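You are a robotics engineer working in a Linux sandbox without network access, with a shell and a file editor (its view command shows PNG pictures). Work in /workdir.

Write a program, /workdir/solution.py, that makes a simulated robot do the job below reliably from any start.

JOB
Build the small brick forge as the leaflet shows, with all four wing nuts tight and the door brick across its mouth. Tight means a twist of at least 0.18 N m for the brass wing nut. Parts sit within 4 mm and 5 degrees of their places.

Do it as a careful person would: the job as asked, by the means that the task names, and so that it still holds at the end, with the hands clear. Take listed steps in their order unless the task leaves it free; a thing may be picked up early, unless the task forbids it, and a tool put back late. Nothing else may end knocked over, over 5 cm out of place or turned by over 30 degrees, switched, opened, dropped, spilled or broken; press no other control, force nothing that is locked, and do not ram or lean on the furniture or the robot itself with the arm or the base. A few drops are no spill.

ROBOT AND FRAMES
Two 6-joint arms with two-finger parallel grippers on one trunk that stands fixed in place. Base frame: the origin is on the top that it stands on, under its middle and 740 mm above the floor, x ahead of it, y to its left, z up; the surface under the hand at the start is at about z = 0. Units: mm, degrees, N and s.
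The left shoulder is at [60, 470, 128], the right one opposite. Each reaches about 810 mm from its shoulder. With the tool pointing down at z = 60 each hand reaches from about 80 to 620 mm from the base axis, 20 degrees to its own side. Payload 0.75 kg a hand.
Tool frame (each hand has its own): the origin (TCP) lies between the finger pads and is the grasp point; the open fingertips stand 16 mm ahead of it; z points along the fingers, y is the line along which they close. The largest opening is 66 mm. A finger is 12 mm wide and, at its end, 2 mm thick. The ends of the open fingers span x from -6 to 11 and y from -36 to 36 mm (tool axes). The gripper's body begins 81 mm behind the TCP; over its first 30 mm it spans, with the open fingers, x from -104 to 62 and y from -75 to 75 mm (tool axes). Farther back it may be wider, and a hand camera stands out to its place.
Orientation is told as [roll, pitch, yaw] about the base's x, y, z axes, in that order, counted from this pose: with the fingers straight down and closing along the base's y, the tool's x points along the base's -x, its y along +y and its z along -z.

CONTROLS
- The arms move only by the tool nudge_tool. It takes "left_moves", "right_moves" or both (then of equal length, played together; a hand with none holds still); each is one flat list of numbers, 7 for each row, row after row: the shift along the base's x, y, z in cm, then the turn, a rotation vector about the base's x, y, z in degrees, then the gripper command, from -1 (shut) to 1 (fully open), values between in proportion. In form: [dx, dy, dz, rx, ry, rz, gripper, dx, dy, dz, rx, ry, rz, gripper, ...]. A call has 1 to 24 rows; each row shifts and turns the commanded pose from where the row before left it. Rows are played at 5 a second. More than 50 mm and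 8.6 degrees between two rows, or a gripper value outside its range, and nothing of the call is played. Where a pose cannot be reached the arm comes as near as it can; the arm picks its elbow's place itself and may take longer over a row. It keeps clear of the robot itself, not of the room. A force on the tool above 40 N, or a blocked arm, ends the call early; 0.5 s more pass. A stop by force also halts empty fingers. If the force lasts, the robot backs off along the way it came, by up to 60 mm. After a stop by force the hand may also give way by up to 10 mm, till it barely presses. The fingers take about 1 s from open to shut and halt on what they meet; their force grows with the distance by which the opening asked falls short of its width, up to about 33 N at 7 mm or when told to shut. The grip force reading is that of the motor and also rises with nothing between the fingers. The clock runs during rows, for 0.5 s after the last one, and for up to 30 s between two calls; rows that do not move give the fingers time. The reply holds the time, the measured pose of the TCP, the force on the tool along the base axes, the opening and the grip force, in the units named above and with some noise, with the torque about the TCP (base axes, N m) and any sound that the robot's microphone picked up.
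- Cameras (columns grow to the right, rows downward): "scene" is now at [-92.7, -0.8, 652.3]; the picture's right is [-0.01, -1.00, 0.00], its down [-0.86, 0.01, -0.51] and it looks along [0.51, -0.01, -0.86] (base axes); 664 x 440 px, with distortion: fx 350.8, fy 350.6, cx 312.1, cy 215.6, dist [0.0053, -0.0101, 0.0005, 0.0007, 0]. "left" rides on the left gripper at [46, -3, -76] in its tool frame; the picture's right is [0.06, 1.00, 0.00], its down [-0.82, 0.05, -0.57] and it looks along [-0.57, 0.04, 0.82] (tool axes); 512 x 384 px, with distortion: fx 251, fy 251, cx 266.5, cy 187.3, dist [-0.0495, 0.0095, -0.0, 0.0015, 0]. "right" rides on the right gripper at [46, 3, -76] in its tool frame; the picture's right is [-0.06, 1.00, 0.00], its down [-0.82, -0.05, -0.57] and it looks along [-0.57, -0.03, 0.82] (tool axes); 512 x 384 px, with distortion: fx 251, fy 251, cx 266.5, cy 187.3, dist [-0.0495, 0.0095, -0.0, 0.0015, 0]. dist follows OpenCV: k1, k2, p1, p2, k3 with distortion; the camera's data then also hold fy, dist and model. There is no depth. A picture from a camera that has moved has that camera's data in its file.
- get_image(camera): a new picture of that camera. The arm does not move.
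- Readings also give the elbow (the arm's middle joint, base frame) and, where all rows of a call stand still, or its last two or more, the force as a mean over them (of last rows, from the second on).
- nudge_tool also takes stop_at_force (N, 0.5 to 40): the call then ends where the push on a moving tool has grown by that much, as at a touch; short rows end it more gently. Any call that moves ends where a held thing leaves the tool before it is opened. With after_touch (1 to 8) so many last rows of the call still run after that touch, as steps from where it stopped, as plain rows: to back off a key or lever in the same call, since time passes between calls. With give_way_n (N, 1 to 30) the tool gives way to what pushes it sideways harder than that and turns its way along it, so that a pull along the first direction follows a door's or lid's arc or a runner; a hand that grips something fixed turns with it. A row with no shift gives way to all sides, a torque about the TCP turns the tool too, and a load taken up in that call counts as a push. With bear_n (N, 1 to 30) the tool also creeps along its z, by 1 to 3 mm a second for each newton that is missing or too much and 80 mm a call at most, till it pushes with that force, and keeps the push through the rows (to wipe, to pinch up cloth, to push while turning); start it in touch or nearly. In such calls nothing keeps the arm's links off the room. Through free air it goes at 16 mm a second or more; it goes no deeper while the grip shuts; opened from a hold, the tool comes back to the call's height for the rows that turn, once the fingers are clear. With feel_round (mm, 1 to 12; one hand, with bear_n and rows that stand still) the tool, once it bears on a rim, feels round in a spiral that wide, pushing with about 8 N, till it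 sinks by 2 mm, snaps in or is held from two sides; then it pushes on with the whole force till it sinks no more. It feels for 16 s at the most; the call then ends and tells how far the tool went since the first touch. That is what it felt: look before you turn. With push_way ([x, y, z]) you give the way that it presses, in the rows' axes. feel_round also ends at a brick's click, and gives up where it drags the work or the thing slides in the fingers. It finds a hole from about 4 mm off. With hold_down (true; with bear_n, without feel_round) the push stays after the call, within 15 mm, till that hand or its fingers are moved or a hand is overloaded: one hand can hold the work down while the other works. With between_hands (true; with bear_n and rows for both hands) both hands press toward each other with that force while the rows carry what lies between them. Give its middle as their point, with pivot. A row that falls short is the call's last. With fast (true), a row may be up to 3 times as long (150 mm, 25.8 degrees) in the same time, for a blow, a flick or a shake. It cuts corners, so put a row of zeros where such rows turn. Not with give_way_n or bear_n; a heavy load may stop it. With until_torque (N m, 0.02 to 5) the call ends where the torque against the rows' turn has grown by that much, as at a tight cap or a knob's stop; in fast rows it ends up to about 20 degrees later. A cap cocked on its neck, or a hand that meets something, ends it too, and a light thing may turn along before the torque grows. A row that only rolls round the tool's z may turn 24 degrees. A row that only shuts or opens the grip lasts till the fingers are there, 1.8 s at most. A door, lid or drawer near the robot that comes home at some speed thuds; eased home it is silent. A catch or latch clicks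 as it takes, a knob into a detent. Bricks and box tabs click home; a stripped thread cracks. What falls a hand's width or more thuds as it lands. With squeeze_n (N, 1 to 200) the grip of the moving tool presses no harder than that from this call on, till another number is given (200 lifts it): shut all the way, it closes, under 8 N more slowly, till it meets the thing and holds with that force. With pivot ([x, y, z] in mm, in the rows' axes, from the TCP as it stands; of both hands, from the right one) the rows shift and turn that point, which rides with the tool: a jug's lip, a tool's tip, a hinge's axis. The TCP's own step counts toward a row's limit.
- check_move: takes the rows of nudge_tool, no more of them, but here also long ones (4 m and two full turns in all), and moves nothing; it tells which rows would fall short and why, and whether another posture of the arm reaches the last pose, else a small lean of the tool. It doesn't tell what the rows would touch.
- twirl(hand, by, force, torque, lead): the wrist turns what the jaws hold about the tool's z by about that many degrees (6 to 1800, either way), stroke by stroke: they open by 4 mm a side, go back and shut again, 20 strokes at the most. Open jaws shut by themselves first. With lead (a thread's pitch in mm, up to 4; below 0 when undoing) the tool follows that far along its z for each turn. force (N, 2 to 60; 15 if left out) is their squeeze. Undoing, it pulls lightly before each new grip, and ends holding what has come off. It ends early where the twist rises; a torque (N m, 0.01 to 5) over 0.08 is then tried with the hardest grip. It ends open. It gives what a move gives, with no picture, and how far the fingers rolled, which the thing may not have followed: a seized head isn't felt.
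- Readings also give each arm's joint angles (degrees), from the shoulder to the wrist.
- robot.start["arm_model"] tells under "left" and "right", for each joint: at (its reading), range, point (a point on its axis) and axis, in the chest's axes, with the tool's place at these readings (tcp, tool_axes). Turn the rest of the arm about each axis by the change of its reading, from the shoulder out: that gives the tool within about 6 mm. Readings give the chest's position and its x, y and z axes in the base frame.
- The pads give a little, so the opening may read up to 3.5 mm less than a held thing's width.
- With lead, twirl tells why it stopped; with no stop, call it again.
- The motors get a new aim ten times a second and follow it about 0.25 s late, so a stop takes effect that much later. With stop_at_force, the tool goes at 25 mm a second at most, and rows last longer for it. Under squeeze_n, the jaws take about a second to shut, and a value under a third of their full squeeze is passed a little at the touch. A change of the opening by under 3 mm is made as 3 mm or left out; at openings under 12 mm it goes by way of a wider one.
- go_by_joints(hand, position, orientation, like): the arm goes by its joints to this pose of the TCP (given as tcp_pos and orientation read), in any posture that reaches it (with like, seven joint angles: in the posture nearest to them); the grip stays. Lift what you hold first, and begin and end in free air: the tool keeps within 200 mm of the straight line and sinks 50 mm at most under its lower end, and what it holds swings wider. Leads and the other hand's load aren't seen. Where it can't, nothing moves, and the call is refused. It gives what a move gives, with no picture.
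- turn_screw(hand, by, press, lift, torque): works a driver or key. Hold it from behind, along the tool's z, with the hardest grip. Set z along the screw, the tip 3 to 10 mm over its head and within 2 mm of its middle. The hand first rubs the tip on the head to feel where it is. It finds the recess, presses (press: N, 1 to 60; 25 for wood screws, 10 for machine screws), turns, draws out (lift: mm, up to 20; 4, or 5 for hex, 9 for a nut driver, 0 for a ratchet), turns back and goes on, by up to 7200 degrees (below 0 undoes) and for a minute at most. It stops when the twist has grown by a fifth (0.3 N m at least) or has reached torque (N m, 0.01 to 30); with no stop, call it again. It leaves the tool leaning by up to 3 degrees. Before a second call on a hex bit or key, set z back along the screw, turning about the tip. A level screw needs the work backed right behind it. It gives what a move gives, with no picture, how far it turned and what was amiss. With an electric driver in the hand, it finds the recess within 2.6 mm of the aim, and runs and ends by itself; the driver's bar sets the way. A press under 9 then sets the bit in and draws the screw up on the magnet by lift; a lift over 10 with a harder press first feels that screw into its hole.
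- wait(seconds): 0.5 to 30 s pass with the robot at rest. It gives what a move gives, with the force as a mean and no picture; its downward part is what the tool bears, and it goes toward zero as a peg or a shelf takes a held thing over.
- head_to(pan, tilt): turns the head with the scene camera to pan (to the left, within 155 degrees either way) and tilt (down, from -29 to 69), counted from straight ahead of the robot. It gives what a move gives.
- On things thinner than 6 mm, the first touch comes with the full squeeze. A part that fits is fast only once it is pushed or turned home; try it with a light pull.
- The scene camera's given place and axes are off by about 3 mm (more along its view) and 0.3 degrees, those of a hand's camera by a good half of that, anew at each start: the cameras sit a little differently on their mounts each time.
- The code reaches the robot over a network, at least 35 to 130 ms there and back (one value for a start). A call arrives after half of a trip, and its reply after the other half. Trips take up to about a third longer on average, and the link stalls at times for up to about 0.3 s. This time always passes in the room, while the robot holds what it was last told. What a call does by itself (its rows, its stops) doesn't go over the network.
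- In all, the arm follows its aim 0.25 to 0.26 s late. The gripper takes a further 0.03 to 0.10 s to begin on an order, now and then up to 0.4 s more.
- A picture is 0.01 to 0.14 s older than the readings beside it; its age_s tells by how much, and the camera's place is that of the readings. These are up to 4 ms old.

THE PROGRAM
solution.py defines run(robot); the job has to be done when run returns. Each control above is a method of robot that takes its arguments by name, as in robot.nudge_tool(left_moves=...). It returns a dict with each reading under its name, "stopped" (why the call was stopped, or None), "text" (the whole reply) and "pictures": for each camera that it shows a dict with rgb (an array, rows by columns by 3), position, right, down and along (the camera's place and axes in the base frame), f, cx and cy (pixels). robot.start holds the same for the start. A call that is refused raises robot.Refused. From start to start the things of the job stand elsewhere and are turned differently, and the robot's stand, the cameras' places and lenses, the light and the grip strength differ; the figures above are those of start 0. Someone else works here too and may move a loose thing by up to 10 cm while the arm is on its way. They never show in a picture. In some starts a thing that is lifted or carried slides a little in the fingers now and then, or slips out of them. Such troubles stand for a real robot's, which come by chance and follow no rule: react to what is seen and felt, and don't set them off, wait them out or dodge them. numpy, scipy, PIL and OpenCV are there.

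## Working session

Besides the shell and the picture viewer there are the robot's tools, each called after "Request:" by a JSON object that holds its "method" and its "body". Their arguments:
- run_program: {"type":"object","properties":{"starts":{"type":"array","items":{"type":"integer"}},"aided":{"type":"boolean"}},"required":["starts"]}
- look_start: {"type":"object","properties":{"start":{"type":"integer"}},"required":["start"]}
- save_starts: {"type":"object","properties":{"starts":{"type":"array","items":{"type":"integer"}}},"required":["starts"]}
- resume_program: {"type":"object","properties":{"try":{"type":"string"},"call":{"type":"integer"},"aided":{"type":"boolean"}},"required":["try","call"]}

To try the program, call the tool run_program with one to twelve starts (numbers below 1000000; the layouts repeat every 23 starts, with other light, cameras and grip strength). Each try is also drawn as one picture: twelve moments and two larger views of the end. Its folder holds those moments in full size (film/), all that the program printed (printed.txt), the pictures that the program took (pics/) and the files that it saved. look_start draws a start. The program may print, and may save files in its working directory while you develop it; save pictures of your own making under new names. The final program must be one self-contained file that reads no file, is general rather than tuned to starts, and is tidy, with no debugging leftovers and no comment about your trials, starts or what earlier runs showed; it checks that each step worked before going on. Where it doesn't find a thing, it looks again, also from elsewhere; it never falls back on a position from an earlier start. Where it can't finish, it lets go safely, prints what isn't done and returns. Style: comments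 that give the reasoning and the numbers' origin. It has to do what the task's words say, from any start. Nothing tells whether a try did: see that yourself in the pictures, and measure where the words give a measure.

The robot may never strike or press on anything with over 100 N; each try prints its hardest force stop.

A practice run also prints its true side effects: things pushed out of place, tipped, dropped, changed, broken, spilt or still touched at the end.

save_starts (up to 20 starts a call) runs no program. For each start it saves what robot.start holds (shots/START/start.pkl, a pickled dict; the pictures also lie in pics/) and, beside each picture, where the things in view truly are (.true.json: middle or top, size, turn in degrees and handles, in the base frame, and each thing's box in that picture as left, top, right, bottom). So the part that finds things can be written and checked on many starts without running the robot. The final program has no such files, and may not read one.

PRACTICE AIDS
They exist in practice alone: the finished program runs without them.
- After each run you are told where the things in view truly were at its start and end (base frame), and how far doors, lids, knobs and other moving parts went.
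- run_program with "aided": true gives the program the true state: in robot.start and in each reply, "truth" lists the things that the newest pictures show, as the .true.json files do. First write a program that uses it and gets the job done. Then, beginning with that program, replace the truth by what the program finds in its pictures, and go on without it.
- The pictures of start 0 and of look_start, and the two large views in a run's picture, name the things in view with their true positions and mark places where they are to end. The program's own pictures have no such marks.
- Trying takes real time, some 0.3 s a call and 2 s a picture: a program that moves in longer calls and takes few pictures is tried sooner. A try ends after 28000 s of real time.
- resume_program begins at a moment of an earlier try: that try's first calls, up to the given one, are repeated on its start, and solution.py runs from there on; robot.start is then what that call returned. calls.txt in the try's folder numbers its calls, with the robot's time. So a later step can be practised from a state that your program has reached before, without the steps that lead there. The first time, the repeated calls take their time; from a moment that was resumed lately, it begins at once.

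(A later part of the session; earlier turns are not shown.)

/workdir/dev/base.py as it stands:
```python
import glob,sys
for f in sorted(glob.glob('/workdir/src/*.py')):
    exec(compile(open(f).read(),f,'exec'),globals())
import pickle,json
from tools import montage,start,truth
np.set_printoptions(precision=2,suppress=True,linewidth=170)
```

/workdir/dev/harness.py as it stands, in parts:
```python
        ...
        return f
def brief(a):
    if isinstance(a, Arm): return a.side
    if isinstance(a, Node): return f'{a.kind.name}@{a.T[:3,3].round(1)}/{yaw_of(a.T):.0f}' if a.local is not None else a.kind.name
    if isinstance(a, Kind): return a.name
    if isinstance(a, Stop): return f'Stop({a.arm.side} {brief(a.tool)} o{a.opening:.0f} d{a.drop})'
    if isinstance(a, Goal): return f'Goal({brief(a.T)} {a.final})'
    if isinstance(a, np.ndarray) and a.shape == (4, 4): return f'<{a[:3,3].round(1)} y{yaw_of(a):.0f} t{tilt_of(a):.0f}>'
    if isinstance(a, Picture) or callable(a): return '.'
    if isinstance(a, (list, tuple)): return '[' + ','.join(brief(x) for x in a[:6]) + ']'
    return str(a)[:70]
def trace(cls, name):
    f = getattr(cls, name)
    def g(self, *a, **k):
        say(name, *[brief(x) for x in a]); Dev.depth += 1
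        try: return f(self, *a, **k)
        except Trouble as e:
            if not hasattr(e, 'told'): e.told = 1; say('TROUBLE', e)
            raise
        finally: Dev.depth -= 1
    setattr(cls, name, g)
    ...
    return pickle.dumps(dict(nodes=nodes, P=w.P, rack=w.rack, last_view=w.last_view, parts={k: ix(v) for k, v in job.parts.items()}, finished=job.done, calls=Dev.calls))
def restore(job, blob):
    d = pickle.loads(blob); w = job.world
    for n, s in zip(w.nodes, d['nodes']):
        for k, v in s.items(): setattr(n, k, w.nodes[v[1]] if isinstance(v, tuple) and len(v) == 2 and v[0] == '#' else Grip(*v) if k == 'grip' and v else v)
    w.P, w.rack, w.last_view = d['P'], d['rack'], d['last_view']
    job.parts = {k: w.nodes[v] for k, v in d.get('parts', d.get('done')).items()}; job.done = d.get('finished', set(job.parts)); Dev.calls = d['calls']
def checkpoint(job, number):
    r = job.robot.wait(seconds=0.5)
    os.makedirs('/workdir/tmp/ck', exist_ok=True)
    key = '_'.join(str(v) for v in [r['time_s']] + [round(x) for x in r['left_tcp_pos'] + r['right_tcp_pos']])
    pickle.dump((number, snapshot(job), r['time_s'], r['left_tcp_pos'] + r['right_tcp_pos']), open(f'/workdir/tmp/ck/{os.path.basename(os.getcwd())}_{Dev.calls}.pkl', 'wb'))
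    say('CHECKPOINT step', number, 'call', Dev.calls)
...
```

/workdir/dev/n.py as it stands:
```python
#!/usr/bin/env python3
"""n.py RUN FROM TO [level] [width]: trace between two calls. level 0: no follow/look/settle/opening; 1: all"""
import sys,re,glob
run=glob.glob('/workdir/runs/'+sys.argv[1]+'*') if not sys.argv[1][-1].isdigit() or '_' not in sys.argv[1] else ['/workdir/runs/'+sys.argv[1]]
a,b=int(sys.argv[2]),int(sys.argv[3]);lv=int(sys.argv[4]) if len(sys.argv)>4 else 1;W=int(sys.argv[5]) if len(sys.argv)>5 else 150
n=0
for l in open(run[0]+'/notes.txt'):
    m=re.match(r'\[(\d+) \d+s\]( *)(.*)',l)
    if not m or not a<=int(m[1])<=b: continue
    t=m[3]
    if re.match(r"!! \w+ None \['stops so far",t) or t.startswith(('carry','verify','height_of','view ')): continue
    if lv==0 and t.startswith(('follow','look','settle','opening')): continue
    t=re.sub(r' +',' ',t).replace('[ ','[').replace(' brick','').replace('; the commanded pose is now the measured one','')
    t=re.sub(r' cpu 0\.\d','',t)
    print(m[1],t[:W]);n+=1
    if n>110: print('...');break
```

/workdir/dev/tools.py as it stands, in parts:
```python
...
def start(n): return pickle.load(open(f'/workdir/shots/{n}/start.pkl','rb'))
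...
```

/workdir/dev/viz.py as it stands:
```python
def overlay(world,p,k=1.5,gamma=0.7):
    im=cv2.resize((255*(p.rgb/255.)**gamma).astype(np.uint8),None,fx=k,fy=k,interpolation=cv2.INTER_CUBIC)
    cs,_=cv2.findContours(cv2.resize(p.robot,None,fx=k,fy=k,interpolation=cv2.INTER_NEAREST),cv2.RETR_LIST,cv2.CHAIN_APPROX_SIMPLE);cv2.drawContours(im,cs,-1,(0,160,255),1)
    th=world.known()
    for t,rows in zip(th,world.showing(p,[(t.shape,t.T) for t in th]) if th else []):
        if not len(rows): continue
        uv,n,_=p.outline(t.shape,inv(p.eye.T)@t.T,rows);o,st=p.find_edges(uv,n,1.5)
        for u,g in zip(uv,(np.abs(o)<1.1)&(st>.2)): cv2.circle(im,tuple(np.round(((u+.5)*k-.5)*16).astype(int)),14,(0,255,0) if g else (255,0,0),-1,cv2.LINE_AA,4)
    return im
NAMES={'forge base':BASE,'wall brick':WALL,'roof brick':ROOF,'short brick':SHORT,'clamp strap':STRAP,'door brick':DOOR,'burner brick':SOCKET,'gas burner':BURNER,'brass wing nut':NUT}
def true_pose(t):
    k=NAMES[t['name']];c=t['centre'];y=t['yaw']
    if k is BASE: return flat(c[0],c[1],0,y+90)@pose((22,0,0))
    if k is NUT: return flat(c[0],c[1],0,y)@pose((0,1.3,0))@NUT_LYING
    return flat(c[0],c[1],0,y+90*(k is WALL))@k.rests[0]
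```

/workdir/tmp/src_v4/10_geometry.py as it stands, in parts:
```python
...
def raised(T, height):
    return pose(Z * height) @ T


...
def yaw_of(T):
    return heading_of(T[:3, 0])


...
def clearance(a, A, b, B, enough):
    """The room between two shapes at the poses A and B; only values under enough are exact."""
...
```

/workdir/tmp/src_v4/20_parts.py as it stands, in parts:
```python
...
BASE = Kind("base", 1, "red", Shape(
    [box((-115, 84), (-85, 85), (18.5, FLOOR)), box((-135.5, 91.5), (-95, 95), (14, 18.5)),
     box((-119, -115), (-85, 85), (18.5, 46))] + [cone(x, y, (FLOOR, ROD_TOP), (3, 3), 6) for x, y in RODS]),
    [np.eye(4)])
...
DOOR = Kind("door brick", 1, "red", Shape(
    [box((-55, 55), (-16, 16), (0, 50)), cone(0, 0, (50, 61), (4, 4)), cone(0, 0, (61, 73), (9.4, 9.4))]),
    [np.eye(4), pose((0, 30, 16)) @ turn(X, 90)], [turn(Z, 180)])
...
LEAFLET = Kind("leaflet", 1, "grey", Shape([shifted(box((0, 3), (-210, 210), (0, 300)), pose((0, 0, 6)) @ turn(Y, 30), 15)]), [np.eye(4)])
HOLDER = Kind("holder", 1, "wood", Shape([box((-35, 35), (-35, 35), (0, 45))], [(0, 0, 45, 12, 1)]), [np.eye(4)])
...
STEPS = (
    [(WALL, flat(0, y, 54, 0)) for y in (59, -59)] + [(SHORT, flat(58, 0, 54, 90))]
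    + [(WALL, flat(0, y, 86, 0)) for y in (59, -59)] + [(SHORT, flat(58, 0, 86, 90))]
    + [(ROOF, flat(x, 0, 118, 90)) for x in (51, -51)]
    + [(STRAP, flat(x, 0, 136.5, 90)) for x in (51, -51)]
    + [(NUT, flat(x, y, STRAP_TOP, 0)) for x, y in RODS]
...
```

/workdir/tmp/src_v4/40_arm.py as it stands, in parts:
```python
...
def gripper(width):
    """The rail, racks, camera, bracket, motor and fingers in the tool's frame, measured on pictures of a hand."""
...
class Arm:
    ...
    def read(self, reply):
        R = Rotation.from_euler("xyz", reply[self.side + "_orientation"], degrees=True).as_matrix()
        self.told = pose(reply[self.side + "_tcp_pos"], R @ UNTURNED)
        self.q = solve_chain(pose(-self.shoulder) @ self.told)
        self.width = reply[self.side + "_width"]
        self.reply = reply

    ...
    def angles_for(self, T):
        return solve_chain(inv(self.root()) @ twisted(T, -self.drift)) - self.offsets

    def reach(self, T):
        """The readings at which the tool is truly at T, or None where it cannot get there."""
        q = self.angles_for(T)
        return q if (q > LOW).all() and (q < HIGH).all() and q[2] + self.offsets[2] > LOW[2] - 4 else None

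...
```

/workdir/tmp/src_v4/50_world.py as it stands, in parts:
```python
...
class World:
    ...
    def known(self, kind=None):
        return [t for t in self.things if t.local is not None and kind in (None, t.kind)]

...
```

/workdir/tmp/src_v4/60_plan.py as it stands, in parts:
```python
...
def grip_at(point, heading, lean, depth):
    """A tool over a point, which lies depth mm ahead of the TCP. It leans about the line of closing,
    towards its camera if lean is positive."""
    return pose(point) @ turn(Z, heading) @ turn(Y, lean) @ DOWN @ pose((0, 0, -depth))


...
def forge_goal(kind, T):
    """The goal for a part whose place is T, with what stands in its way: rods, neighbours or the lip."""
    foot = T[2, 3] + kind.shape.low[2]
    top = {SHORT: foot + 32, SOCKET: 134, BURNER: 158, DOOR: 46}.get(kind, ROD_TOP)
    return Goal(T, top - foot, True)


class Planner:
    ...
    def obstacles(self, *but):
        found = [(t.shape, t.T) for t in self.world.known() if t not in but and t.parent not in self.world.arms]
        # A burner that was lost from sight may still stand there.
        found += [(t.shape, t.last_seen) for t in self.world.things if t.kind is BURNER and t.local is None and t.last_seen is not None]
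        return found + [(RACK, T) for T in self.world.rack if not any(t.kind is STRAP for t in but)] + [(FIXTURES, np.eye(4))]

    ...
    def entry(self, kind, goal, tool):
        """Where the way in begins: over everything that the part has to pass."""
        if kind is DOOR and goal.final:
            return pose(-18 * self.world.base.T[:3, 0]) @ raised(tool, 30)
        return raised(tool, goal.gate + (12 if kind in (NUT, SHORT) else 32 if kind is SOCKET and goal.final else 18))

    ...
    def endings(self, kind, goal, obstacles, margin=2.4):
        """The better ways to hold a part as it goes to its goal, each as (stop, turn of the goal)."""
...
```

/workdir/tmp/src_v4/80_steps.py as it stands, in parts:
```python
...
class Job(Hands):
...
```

```bash
cd /workdir; python3 dev/n.py 030_start2 1185 1226 1 200 | grep -v blends; python3 dev/n.py 030_start2 44 53 0 200 | grep -v blends; python3 dev/n.py 030_start2 875 1100 1 170 | grep -E "roll.*lean 2.*STOP|TROUB|roll.*STOP.*lean [12][0-9]|CHECK|screw" | cut -c1-140; grep CHECK runs/030_start2/notes.txt | tail -8
```

```text
1185 follow 4 9 contact lag [-0.2 -0.7 -0.6] at [389.8 62.6 192.6] q3 68 F [1.7, 0.0, 1.0] w 20.8
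1186 follow 1 9.0 contact lag [0.4 -0.2 -3.7] at [389.8 62.6 192.6] q3 68 F [-1.7, 1.4, 2.4] w 20.8
1187 opening (47,) 46.8 0.1
1188 follow 4 14 lag [0.9 -0. -4.5] at [388.8 62.4 242.3] q3 61 F [1.0, -0.7, -4.4] w 46.8
1188 check_place left burner@[385.2 55.4 108.1]/-124 <[-0.6 -0.2 108. ] y45 t0>
1189 look left corr [0.1 0.1 -0.1] 0.0 wing n:0.83 burner:0.86 base:0.95 roof b:0.82 strap:0.72 strap:0.93 burner:0.58(0.7,0.2)
1190 CHECKPOINT step 16 call 1190
1190 step 16
1191 look scene base:0.89 roof b:0.83 strap:0.82 burner:1.00 door b:0.97 burner:0.76 short :0.87 short :0.67 wall b:0.89 roof b:0.50 wall b:1.00 strap:1.00
1191 rescue 16
1191 free_up door@[516.3 252.2 -0.1]/78
1191 route [9.130400488352189,Stop(left <[516. 252.3 75.9] y168 t180> o39 d0),Goal(<[495.7 330.4 0. ] y74 t0> False),Stop(left <[495.7 330.4 76. ] y164 t180> o26 d0)] cpu 2.6
1191 pick door@[516.3 252.2 -0.1]/78 Stop(left <[516. 252.3 75.9] y168 t180> o39 d0)
1192 follow 4 42 lag [1.5 1.4 1.6] at [514.5 250.9 124.3] q3 62 F [4.8, -1.7, 3.1] w 38.7
1193 look left corr [0. -0.1 0.1] 0.1 base:0.54 wall b:0.53 door b:0.96(1.5,0.0)
1194 follow 3 14 lag [1.3 -0.2 2.4] at [514.3 254. 95.4] q3 68 F [4.5, -1.6, -0.1] w 38.7
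1195 look left corr [-0.1 0.3 0.1] 0.0 base:0.55 door b:0.95
1196 follow 1 14 lag [-0.5 1.3 -1.9] at [516. 252.8 107.7] q3 66 F [0.9, -1.1, -5.8] w 38.7
1196 settle [-0.5 1.3 -1.9 0.4 0.1 -0. ] -> [-0.53 1.3 -1.92 0.45 0.12 -0.05] 0 calls
1197 follow 3 10 contact lag [0.1 0. -0.1] at [515.4 254. 78. ] q3 70 F [-1.4, 0.6, 2.2] w 38.7
1198 settle [0.1 0. -2.1 -0.1 0. -0.2] -> [-0.05 -0.32 -0.41 -0.21 0.14 -0.1 ] 1 calls
1199 opening (0,) 19.1 32.8
1200 follow 3 14 lag [1.1 0.4 5.4] at [514.5 254. 100.6] q3 67 F [2.7, -0.4, -7.7] w 19.1
1201 look left corr [-0. 0.1 -0. ] 0.0 base:0.52 door b*:0.98
1201 place Goal(<[495.7 330.4 0. ] y74 t0> False) Stop(left <[495.7 330.4 76. ] y164 t180> o26 d0)
1202 follow 1 30 lag [0.3 -0.1 4.2] at [495.6 330.1 98.5] q3 82 F [12.5, -4.4, -3.9] w 19.1
1203 follow 2 9 lag [1.3 0.4 -0.4] at [494.6 329.6 79.1] q3 86 F [0.4, -0.4, 0.4] w 19.1
1204 follow 1 9.0 contact lag [0. 0.5 -1.7] at [494.2 329.2 77.4] q3 86 F [-3.4, 1.6, -0.8] w 19.1
1205 opening (25.8,) 26.1 0.0
1206 follow 4 14 lag [-1.1 0.7 -4.9] at [495.9 328.1 127.9] q3 80 F [1.1, -0.2, -5.3] w 26.1
1207 look scene base:0.88 roof b:0.85 strap:0.81 burner:1.00 burner:0.85 short :0.84 roof b:0.45 short :0.67 strap:1.00 wall b:0.72 wall b:1.00 door b:0.99(2.1,0.2)
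1207 rescue 16
1207 free_up door@[494.2 329.1 -0. ]/74
1207 route [6.995789864502312,Stop(left <[486.7 324.9 69.8] y-151 t108> o39 d0),Goal(<[478.2 73. 38. ] y-79 t0> True),Stop(left <[483. 80.2 107.8] y56 t108> o26 d0)]
1207 pick door@[494.2 329.1 -0. ]/74 Stop(left <[486.7 324.9 69.8] y-151 t108> o39 d0)
1208 follow 3 42 lag [-0.9 1.9 1.2] at [487.6 323. 118.6] q3 117 F [0.6, 0.6, 2.9] w 39.1
1209 look left corr [-0.1 -0.7 -0.5] 0.1 door b:0.76(0.6,0.4)
1210 follow 3 14 lag [1.4 -0.1 0.3] at [485.9 324.9 91.5] q3 118 F [-0.8, 1.4, 2.6] w 39.1
1211 look left corr [0.1 -0. -0.3] 0.0 door b:0.77
1212 follow 1 14 lag [-0.4 2. -0.8] at [487.6 322.4 100.5] q3 118 F [0.3, -0.5, -5.2] w 39.1
1213 settle [-0.4 2. -0.8 0.1 0.1 0.1] -> [-0.74 -0.65 0.27 0.08 -0.42 -0.33] 1 calls
1214 follow 3 10 contact lag [0.8 -1.4 -0.2] at [486.5 325.8 72. ] q3 119 F [1.1, -1.1, 3.3] w 39.1
1215 settle [0.8 -1.4 -2.3 0.1 0.5 0. ] -> [0.02 -1.1 -1.08 0.24 0.24 0.35] 1 calls
1216 opening (0,) 19.1 33.0
1217 follow 3 14 lag [1.5 -0.5 4.5] at [486.2 325.6 96.7] q3 119 F [0.3, -1.5, -10.3] w 19.1
1218 look left corr [0. -0. 0.] 0.0 door b*:0.88(0.6,0.9)
1218 place Goal(<[478.2 73. 38. ] y-79 t0> True) Stop(left <[483. 80.2 107.8] y56 t108> o26 d0)
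1218 TROUBLE the left arm does not reach that far
1218 recover
1220 route None
1220 TROUBLE no way to bring the door to its place
1220 recover
1222 route None
1222 TROUBLE no way to bring the door to its place
1222 recover
1224 route None
1224 TROUBLE no way to bring the door to its place
1224 recover
1226 route None
1226 TROUBLE no way to bring the door to its place
1226 recover
50 place Goal(<[395.7 -2.6 54.1] y-169 t0> True) Stop(right <[380.8 -5.5 62. ] y-169 t172> o45 d13)
50 TROUBLE the right arm does not reach that far
50 recover
52 route [4.114714389512459,Stop(right <[119. -122.5 53.9] y-96 t172> o0 d0),Goal(<[110.3 -163.1 16. ] y-85 t0> False),Stop(right <[111.7 -179. 22.7] y-85 t172> o45 d0)] cpu 1.0
52 place Goal(<[110.3 -163.1 16. ] y-85 t0> False) Stop(right <[111.7 -179. 22.7] y-85 t172> o45 d0)
881 roll -62 -> -32.2 STOP tips [-50.2 59.9 147.1] [-48.7 55.2 150.7] lean 22.3 q3 47 tw -0.03 w 10.7 8.2
888 roll -61 -> -25.3 STOP tips [-50.3 60.3 147.4] [-48.2 55.1 151.4] lean 22.6 q3 47 tw -0.02 w 10.8 8.5
895 roll -62 -> -32.5 STOP tips [-50.4 60. 147.1] [-55.9 60.4 153.9] lean 23.1 q3 47 tw 0.04 w 10.8 7.3
902 roll -62 -> -29.7 STOP tips [-50.3 59.9 147.6] [-49.2 55.5 151.2] lean 22.5 q3 47 tw 0.01 w 10.5 6.4
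909 roll -62 -> -20.9 STOP tips [-50.5 60.9 147.4] [-51.6 57.4 155.1] lean 22.9 q3 47 tw -0.07 w 10.7 7.5
916 roll -60 -> -27.3 STOP tips [-49.8 60.8 147.6] [-56. 60.3 153.5] lean 23.5 q3 48 tw 0.01 w 10.5 7.5
923 roll -61 -> -25.5 STOP tips [-49.8 60.2 147.6] [-48.6 55.7 151.6] lean 22.5 q3 48 tw 0.04 w 10.7 6.6
930 roll -59 -> -28.6 STOP tips [-50.1 60.5 147.3] [-55.7 60.1 154.7] lean 23.2 q3 47 tw 0.01 w 10.8 6.8
936 roll -59 -> -0.0 STOP tips [-50.7 59.2 145.8] [-52.7 64.1 145. ] lean 21.6 q3 48 tw -0.02 w 16.6 20.3
943 roll -59 -> -30.2 STOP tips [-49.9 60.4 147.6] [-48.7 55.9 151.7] lean 22.5 q3 48 tw 0.0 w 10.7 6.6
944 TROUBLE the wing nut does not get tight
947 screw_down wing nut@[445.8 5.5 140. ]/90
962 roll -160 -> -118.0 STOP tips [-49.8 62. 142.9] [-53.6 59.3 145.1] lean 21.5 q3 48 tw 0.19 w 17.6 17.9
[288 448s] CHECKPOINT step 9 call 288
[345 531s] CHECKPOINT step 10 call 345
[485 764s] CHECKPOINT step 11 call 485
[621 1012s] CHECKPOINT step 12 call 621
[978 1597s] CHECKPOINT step 13 call 978
[1118 1866s] CHECKPOINT step 14 call 1118
[1166 1946s] CHECKPOINT step 15 call 1166
[1190 1981s] CHECKPOINT step 16 call 1190
```

```bash
cd /workdir/dev; cat > ck.py <<'P'
"""load a checkpoint offline: job=load('030_start2_1190')"""
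from base import *
import os,time
_h=open('/workdir/dev/harness.py').read()
exec(_h[_h.index('def brief'):_h.index('def trace')]);exec(_h[_h.index('def restore'):_h.index('def checkpoint')])
class Dev: calls=0
class R:
    Refused=KeyError
    def __init__(s,st): s.start=st
def load(name):
    job=Job(R(start(0)));restore(job,pickle.load(open(f'/workdir/tmp/ck/{name}.pkl','rb'))[1]);return job
P
cat > t_d2.py <<'P'
from ck import *
job=load('030_start2_1190');w=job.world;P=job.plan
print([(t.kind.name,t.T[:2,3].round(),round(yaw_of(t.T))) for t in w.known() if t.kind in(LEAFLET,HOLDER,BASE)])
T=w.base.T@STEPS[16][1];goal=forge_goal(DOOR,T)
obs=[(t.kind.name,t.shape,t.T) for t in w.known() if t.kind is not DOOR]
out=[]
for a,h,lean in itertools.product(w.arms,range(0,360,15),(-35,-50,-62,35,50,62,72,80)):
    tool=T@grip_at((0,0,67),h,lean,9);q=a.reach(tool);e=P.entry(DOOR,goal,tool)
    if q is None: continue
    hand=gripper(26)
    rs=sorted((round(float(min(clearance(hand,x,s,at,20) for x in (tool,raised(tool,10),raised(tool,20),raised(tool,30)))),1),n) for n,s,at in obs)[:2]
    re=sorted((round(float(clearance(hand,e,s,at,20)),1),n) for n,s,at in obs)[:1]
    out.append((rs[0][0],a.side[0],h,lean,q.round().tolist(),a.angles_for(e)[2].round(),rs,re))
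for o in sorted(out)[::-1][:10]: print(o)
print([(brief(s),round(s.cost,1)) for s,_ in P.endings(DOOR,goal,P.obstacles(w.known(DOOR)[0]),1.2)])
P
python3 t_d2.py; cd ..; python3 dev/n.py 030_start2 960 978 1 170 | grep -E "roll|height"| cut -c1-140; python3 dev/n.py 030_start45 1040 1062 1 170 | grep -v blends
```

```text
[('base', array([385.,  55.]), -169), ('leaflet', array([560.,  61.]), 0), ('holder', array([420., 470.]), -174)]
(1.9, 'l', 135, 72, [-25.0, 60.0, 42.0, -67.0, 95.0, 101.0], np.float64(24.0), [(1.9, 'roof brick'), (3.2, 'leaflet')], [(2.8, 'leaflet')])
(1.5, 'l', 150, 80, [-24.0, 49.0, 69.0, -80.0, 81.0, 114.0], np.float64(62.0), [(1.5, 'roof brick'), (9.6, 'wall brick')], [(16.8, 'leaflet')])
(1.5, 'l', 135, 62, [-27.0, 57.0, 41.0, -58.0, 93.0, 98.0], np.float64(19.0), [(1.5, 'roof brick'), (10.3, 'strap')], [(16.3, 'roof brick')])
(1.3, 'l', 315, -50, [-29.0, 54.0, 39.0, -47.0, 92.0, -86.0], np.float64(11.0), [(1.3, 'roof brick'), (10.4, 'strap')], [(14.2, 'leaflet')])
(1.3, 'l', 135, 50, [-29.0, 54.0, 39.0, -47.0, 92.0, 94.0], np.float64(11.0), [(1.3, 'roof brick'), (10.4, 'strap')], [(14.7, 'roof brick')])
(1.2, 'l', 150, 72, [-25.0, 46.0, 68.0, -72.0, 78.0, 110.0], np.float64(61.0), [(1.2, 'roof brick'), (10.4, 'wall brick')], [(18.2, 'roof brick')])
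(0.9, 'l', 330, -62, [-27.0, 44.0, 66.0, -62.0, 75.0, -78.0], np.float64(58.0), [(0.9, 'roof brick'), (9.9, 'wall brick')], [(17.1, 'roof brick')])
(0.9, 'l', 150, 62, [-27.0, 44.0, 66.0, -62.0, 75.0, 102.0], np.float64(58.0), [(0.9, 'roof brick'), (9.9, 'wall brick')], [(17.1, 'roof brick')])
(0.4, 'l', 315, -35, [-33.0, 53.0, 35.0, -32.0, 93.0, -92.0], np.float64(11.0), [(0.4, 'roof brick'), (9.3, 'strap')], [(15.7, 'roof brick')])
(0.4, 'l', 135, 35, [-33.0, 53.0, 35.0, -32.0, 93.0, 88.0], np.float64(11.0), [(0.4, 'roof brick'), (9.3, 'strap')], [(15.7, 'roof brick')])
[('Stop(left <[482.9  80.1 107.8] y56 t108> o26 d0)', np.float64(3.3)), ('Stop(left <[482.9  80.1 107.8] y56 t108> o26 d0)', np.float64(3.3))]
962 roll -160 -> -118.0 STOP tips [-49.8 62. 142.9] [-53.6 59.3 145.1] lean 21.5 q3 48 tw 0.19 w 17.6 17.9
965 height 1.54 wing nut@[446.1 5.8 140.6]/108 [([409.0, 52.0, 74.0], 100.0), ([448.0, 0.0, 148.0], 107.0)]
972 roll -160 -> -126.0 STOP tips [-50.8 59.6 145.5] [-52.5 57.1 146.5] lean 21.3 q3 49 tw 0.18 w 12.0 12.3
973 roll -126 -> -124.1 tips [-52.5 57.1 146.5] [-52.7 57.1 146.6] lean 21.4 q3 49 tw 0.53 w 12.3 12.5
977 height 1.85 wing nut@[446.2 5.8 140.9]/106 [([409.0, 52.0, 74.0], 100.0), ([448.0, 0.0, 148.0], 106.0)]
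1040 opening (25.8,) 26.3 0.0
1041 follow 4 14 lag [-0.1 -0.8 -2.5] at [472.4 -247.4 120.2] q3 77 F [-0.5, 0.3, -5.3] w 26.3
1042 look scene base:0.99 roof b:0.91 strap:1.00 burner:0.94 burner:0.90 wall b:0.81 wall b:1.00 roof b:0.96 wall b:0.84 strap:0.94 wall b:0.67 door b:0.93(1.2,0.4)
1042 rescue 16
1042 free_up door@[472.8 -250.5 -0. ]/-168
1042 route [0.8,Stop(right <[473.4 -253.5 75.5] y102 t160> o39 d0),Goal(<[245. -100.8 37.7] y92 t0> True),Stop(right <[241.8 -101.1 113.2] y2 t160> o26 d0)] cpu 1.1
1042 pick door@[472.8 -250.5 -0. ]/-168 Stop(right <[473.4 -253.5 75.5] y102 t160> o39 d0)
1044 follow 1 42 lag [-0. -1.3 -1.3] at [473.4 -252.1 126.7] q3 82 F [5.2, 2.3, -0.8] w 39.2
1045 look right corr [-0.2 -0.4 0.5] 0.1 base:0.96 door b:0.97
1046 follow 3 14 lag [0.1 0.7 1.3] at [472.9 -254.3 96.2] q3 86 F [2.0, 0.7, 3.9] w 39.2
1047 look right corr [-0.1 -0.1 -0. ] 0.0 base:0.92 door b:0.95
1048 follow 1 14 lag [-1.1 -1.4 -0.7] at [474. -252.3 106.2] q3 84 F [-0.5, 0.4, -5.8] w 39.2
1048 settle [-1.1 -1.4 -0.7 0.4 -0.5 0.3] -> [-1.1 -1.43 -0.74 0.35 -0.47 0.31] 0 calls
1049 follow 3 10 contact lag [0.3 0.7 -0.6] at [472.6 -254.5 78. ] q3 88 F [1.6, 0.8, 3.0] w 39.2
1050 settle [0.3 0.6 -2.6 -0.4 0. -0.2] -> [0.5 1.39 0.89 -0.28 0.34 -0.06] 1 calls
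1051 opening (0,) 19.3 24.0
1052 follow 3 14 lag [3. 1.4 3.7] at [468.9 -256.9 99.6] q3 87 F [0.1, 1.2, -9.1] w 19.3
1053 look right corr [-0. -0. -0.] 0.0 base:0.95 door b*:0.86(1.3,0.4)
1053 place Goal(<[245. -100.8 37.7] y92 t0> True) Stop(right <[241.8 -101.1 113.2] y2 t160> o26 d0)
1056 follow 8 30 lag [2.9 1.4 1.5] at [219.5 -103. 139.5] q3 101 F [-0.5, 0.6, 2.0] w 19.3
1057 look right corr [-0.6 0.2 0.1] 0.1 roof b:0.26 door b*:0.14 wall b:0.56 wall b:0.74 wall b:0.38 wall b:0.82 base:0.48 strap:0.70
1057 TROUBLE the door does not show in the fingers
1057 recover
1059 route [2.0,Stop(right <[219. -103.1 139. ] y1 t160> o0 d0),Goal(<[245. -100.8 37.7] y92 t0> True),Stop(right <[240.4 -101. 111. ] y2 t160> o26 d0)]
1059 place Goal(<[245. -100.8 37.7] y92 t0> True) Stop(right <[240.4 -101. 111. ] y2 t160> o26 d0)
1060 follow 1 30 lag [-2.1 0.3 0.2] at [224.5 -101.8 140.7] q3 100 F [-1.0, -0.3, -8.1] w 19.3
1061 look right corr [-0.2 -0.1 -0. ] 0.1 roof b:0.89 strap:0.52 door b*:0.18 wall b:0.70 wall b:0.76 wall b:0.58 wing n:0.95 wall b:0.95 base:0.47
1061 TROUBLE the door does not show in the fingers
1061 recover
```

```bash
cd /workdir; python3 dev/n.py 030_start45 1062 1094 1 170 | grep -v blends; cat dev/ov.py; python3 dev/ov.py 030_start45 1053 1057 1061 1065
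```

```text
1063 route [3.349325949638016,Stop(right <[224.5 -101.3 141.4] y2 t160> o0 d0),Goal(<[109.2 -135.3 0. ] y-64 t0> False),Stop(right <[113.3 -133.4 73.3] y-154 t160> o26 d0)] cp
1063 place Goal(<[109.2 -135.3 0. ] y-64 t0> False) Stop(right <[113.3 -133.4 73.3] y-154 t160> o26 d0)
1065 follow 8 30 lag [-2.9 -0.7 -2.2] at [116.2 -132.7 101.4] q3 103 F [0.2, 0.5, -0.6] w 19.3
1066 follow 3 9 lag [2. -1.2 -1.7] at [111.3 -132.2 77. ] q3 106 F [0.5, 2.5, 4.2] w 19.3
1067 follow 1 9.0 contact lag [0.6 -1. -3.9] at [110.4 -131.9 76.2] q3 106 F [-1.8, -4.0, 10.4] w 19.3
1068 opening (25.8,) 26.3 0.0
1069 follow 4 14 lag [-1.4 1.2 0.8] at [113.5 -133.8 117.2] q3 102 F [0.0, -0.3, -4.6] w 26.3
1070 look scene base:0.97 burner:0.91 burner:0.89 roof b:0.96 wall b:1.00 wall b:0.73 strap:1.00 roof b:0.64 door b:0.26
1070 refind . door@[109.2 -135.3 0. ]/-64
1070 found [('door@[98.1 -138.8 -0. ]/-58', 0.91)]
1070 rescue 16
1070 free_up door@[98.1 -138.8 -0. ]/-58
1070 route [1.1,Stop(right <[95.1 -139.7 75.5] y17 t160> o39 d0),Goal(<[245. -100.8 37.7] y-88 t0> True),Stop(right <[241.9 -100.3 113.2] y-13 t160> o26 d0)] cpu 1.3
1070 pick door@[98.1 -138.8 -0. ]/-58 Stop(right <[95.1 -139.7 75.5] y17 t160> o39 d0)
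1071 follow 1 42 lag [-0.6 -0.5 -1.8] at [95.7 -139.3 127.3] q3 118 F [-0.8, 8.6, 0.4] w 39.2
1072 look right corr [0.2 -0.1 -0. ] 0.0 door b:0.96
1073 follow 3 14 lag [-0.6 1. 0.2] at [95.9 -140.3 97.3] q3 121 F [0.0, 2.1, 4.0] w 39.2
1074 look right corr [0. 0. -0.2] 0.0 door b:0.81
1075 follow 1 14 lag [-0.6 0.5 0.4] at [96. -139.9 105. ] q3 120 F [1.1, -0.4, -5.1] w 39.2
1075 settle [-0.6 0.5 0.4 0.3 0.1 -0.1] -> [-0.62 0.5 0.44 0.33 0.09 -0.1 ] 0 calls
1076 follow 3 10 contact lag [0.2 -0.4 0.8] at [95.2 -139. 76.7] q3 123 F [-1.0, 2.2, 4.5] w 39.2
1076 settle [0.2 -0.4 -1.2 0. -0.1 -0. ] -> [0.22 -0.37 -1.21 0.02 -0.13 -0.03] 0 calls
1077 opening (0,) 19.0 23.6
1078 follow 3 14 lag [0.1 1.6 2.4] at [95.1 -140.7 104. ] q3 120 F [0.1, -0.1, -8.6] w 19.0
1079 look right corr [0. 0. 0.] 0.0 door b*:0.93(1.5,1.8)
1079 place Goal(<[245. -100.8 37.7] y-88 t0> True) Stop(right <[241.9 -100.3 113.2] y-13 t160> o26 d0)
1080 follow 2 30 lag [0.3 -0.2 0.6] at [222.7 -100. 143.3] q3 96 F [0.1, 1.5, 1.2] w 19.0
1081 look right corr [-0.1 0.2 -0.1] 0.1 roof b:0.31 wing n:0.96 strap:0.56 door b*:0.89 base:0.97 wall b:0.89 wall b:0.89 wall b:0.60 wall b:0.79
1081 thread_in right . 8.289685882794316
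1082 follow 3 10 lag [1.5 -1.4 1.7] at [239.6 -98.3 124.5] q3 97 F [-0.5, 1.2, 0.4] w 19.0
1083 look right corr [-0.1 0. 0. ] 0.0 roof b:0.88 strap:1.00 wing n:0.94 door b*:0.93 base:0.91 wall b:0.85 wall b:0.68 wall b:0.76 wall b:0.88
1085 settle [1.9 -1. 1.8 0.4 -0.3 -0.2] -> [0.99 0.63 -0.37 0.13 -0.2 0.2 ] 2 calls
1086 follow 1 6 contact lag [0.1 0.2 -1.4] at [240.1 -100.5 116.7] q3 97 F [-2.0, -3.9, -2.3] w 19.0
1087 follow 1 9 contact lag [-0.1 -0.6 -0.9] at [241.1 -99.2 116.9] q3 97 F [2.1, 10.7, -3.9] w 19.0
1088 look right corr [0.1 0. -0.1] 0.1 roof b:0.96 strap:0.98 door b*:0.91 base:0.78 wall b:0.77 wall b:0.85 wall b:0.85 wall b:0.69 wing n:0.75
1088 settle [-0.2 -0.6 -0.8 0.2 -0. 0.2] -> [-0.15 -0.63 -0.78 0.23 -0.04 0.24] 0 calls
1089 follow 1 9.0 contact lag [-0.4 0.1 -1.4] at [241.5 -99.4 114.4] q3 97 F [-2.5, -7.6, -2.8] w 19.3
1090 opening (25.8,) 26.3 0.0
1091 follow 4 14 lag [-0.9 -1.1 -4.3] at [242.3 -98. 163.8] q3 91 F [0.6, 0.1, -5.1] w 26.3
1091 check_place right door@[245. -100.8 37.7]/-88 <[-95. -0. 38.] y-90 t0>
1092 look right corr [0. 0.1 0.2] 0.0 roof b:0.93 wing n:0.97 strap:0.95 base:0.90 wing n:0.96 wall b:0.59 wall b:0.86 wall b:0.68 burner:1.00 door b:0.88(0.9,0.6)
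1092 finish
1094 follow 5 42 lag [-2. -0.1 -4. ] at [232. -539.9 274. ] q3 111 F [5.0, -0.9, 4.9] w 26.3
1094 END [('base@[340. -98.1 -0.1]/2', False), ('leaflet@[563.1 -79.3 -0. ]/3', False), ('holder@[432.5 315.3 -0. ]/90', False), ('wall@[337.6 -39.6 86.1]/2', True), ('wall@[3
#!/usr/bin/env python3
"""ov.py RUN n n n ... -> tmp/a.png"""
import sys,cv2,numpy as np,glob
run=sys.argv[1];ims=[]
for n in sys.argv[2:]:
    tag='d' if n.endswith('d') else '';f=f'/workdir/runs/{run}/ov/{int(n.rstrip("d")):04d}{tag}.jpg';im=cv2.imread(f)
    im=cv2.resize(im,(640,480),interpolation=cv2.INTER_AREA) if len(sys.argv)>4 else cv2.resize(im,(768,576));cv2.putText(im,n,(4,16),0,0.6,(0,255,255));ims.append(im)
c=3 if len(ims) not in (2,4) else 2
if len(ims)==1: c=1
while len(ims)%c: ims.append(ims[0]*0)
cv2.imwrite('/workdir/tmp/a.png',np.vstack([np.hstack(ims[i:i+c]) for i in range(0,len(ims),c)]))[ WARN:0@0.029] global loadsave.cpp:275 findDecoder imread_('/workdir/runs/030_start45/ov/1065.jpg'): can't open/read file: check file path/integrity
Traceback (most recent call last):
  File "/workdir/dev/ov.py", line 7, in <module>
    im=cv2.resize(im,(640,480),interpolation=cv2.INTER_AREA) if len(sys.argv)>4 else cv2.resize(im,(768,576));cv2.putText(im,n,(4,16),0,0.6,(0,255,255));ims.append(im)
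       ~~~~~~~~~~^^^^^^^^^^^^^^^^^^^^^^^^^^^^^^^^^^^^^^^^^^^
cv2.error: OpenCV(4.12.0) /io/opencv/modules/imgproc/src/resize.cpp:4208: error: (-215:Assertion failed) !ssize.empty() in function 'resize'
```

View /workdir/tmp/a.png

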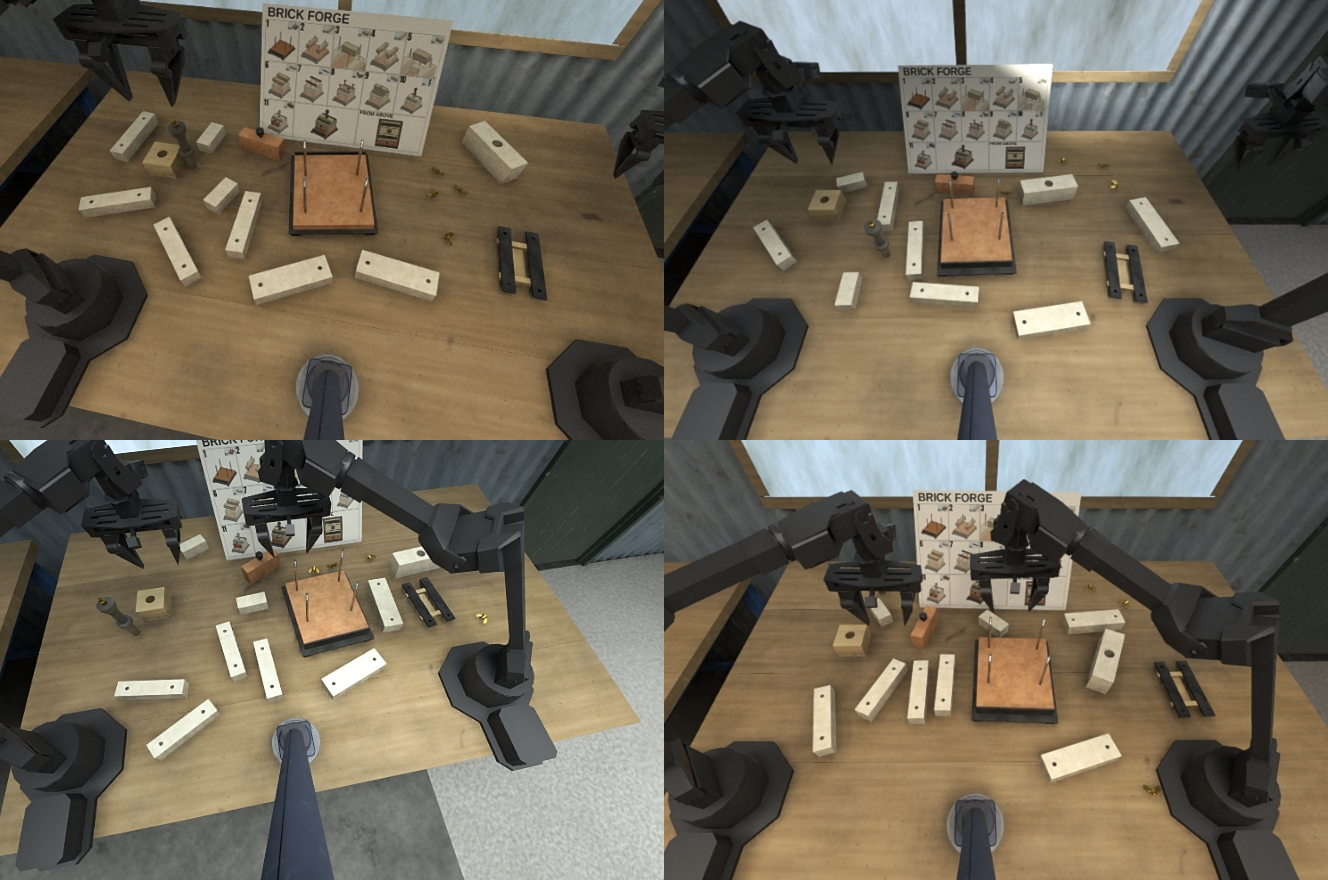

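```bash
cd /workdir; cat > dev/tb.py <<'P'
#!/usr/bin/env python3
"""tb.py RUN... : calls at which the base truly moved"""
import sys,pickle,glob
for run in sys.argv[1:]:
    f=open(run+'/pics.pkl','rb');last=None;out=[];pc=0
    while True:
        try: c,cam,_,tr,_=pickle.load(f)
        except EOFError: break
        for t in tr or []:
            if t['name']=='forge base':
                v=(*t['centre'][:2],t['yaw'])
                if last and max(abs(a-b) for a,b in zip(v,last))>1.01: out.append((pc,c,tuple(a-b for a,b in zip(v,last))))
                if not last or max(abs(a-b) for a,b in zip(v,last))>1.01: last=v
                pc=c
    print(run,out)
P
python3 dev/tb.py runs/028_* runs/030_*; python3 dev/n.py 030_start40 36 50 1 150 | grep -v blends
```

```text
runs/028_start0 []
runs/028_start1 []
runs/028_start14 []
runs/028_start4 []
runs/028_start5 []
runs/028_start6 []
runs/028_start8 []
runs/028_start9 []
runs/030_start15 []
runs/030_start2 [(694, 712, (0.0, -2.0, 0.0))]
runs/030_start39 []
runs/030_start40 []
runs/030_start43 [(488, 499, (-2.0, -4.0, -1.0))]
runs/030_start45 [(172, 180, (0.0, -7.0, 2.0))]
36 settle [-0.6 -0.2 -2.3 -0.1 0. -0.1] -> [-0.76 0.4 -1.24 0.25 0.09 -0.09] 1 calls
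37 opening (0,) 35.3 31.3
38 follow 3 14 lag [1.1 -2.4 0.9] at [234.9 185.5 53.9] q3 120 F [0.6, -0.5, -7.2] w 35.3
39 look left corr [-0.1 -0. -0.1] 0.0 base:0.88 short :0.35 wall b:0.50 wall b*:0.99(0.7,0.3)
39 place Goal(<[331.1 0.6 54. ] y180 t0> True) Stop(left <[317. 0.6 62. ] y180 t180> o45 d13)
40 follow 5 30 lag [-1.5 -0.3 0.1] at [319.5 1. 190.7] q3 32 F [-8.6, 15.2, -8.1] w 35.3
41 look left corr [-0.7 -0.1 -0. ] 0.2 short :0.94 base:0.40 roof b:0.89 burner:0.75 wall b*:0.85
41 TROUBLE the forge is not where it was
41 recover
43 survey
45 look scene base:0.98(0.5,0.1) burner:0.96(0.9,0.1) roof b:0.95(0.9,0.1) roof b:0.92(1.1,0.1) strap:0.89(1.2,0.1) wall b:0.85(1.0,0.1) strap:0.86(1.1,0
47 look scene base:0.98 wall b:0.89(0.5,0.1) roof b:0.94(0.5,0.0) wall b:0.98(0.5,0.1) burner:0.90 roof b:0.99 wall b:0.76 short :0.98 strap:0.95 strap:0
49 look scene base:1.00 roof b:0.95 burner:0.93 wall b:0.86 roof b:0.98 wall b:0.89 strap:0.89 strap:0.90 door b:0.88 short :0.98 wall b:0.67 wall b*:0.9
49 route [3.891749695875808,Stop(left <[318.2 -0.7 190.4] y-180 t180> o0 d0),Goal(<[331.1 -0.2 54.1] y180 t0> True),Stop(left <[318.2 -0.2 62.8] y180 t18
49 place Goal(<[331.1 -0.2 54.1] y180 t0> True) Stop(left <[318.2 -0.2 62.8] y180 t180> o45 d11)
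50 follow 1 30 lag [-0.3 1.2 4. ] at [318.5 -1.4 186.7] q3 33 F [11.5, -21.4, 5.9] w 35.3
```

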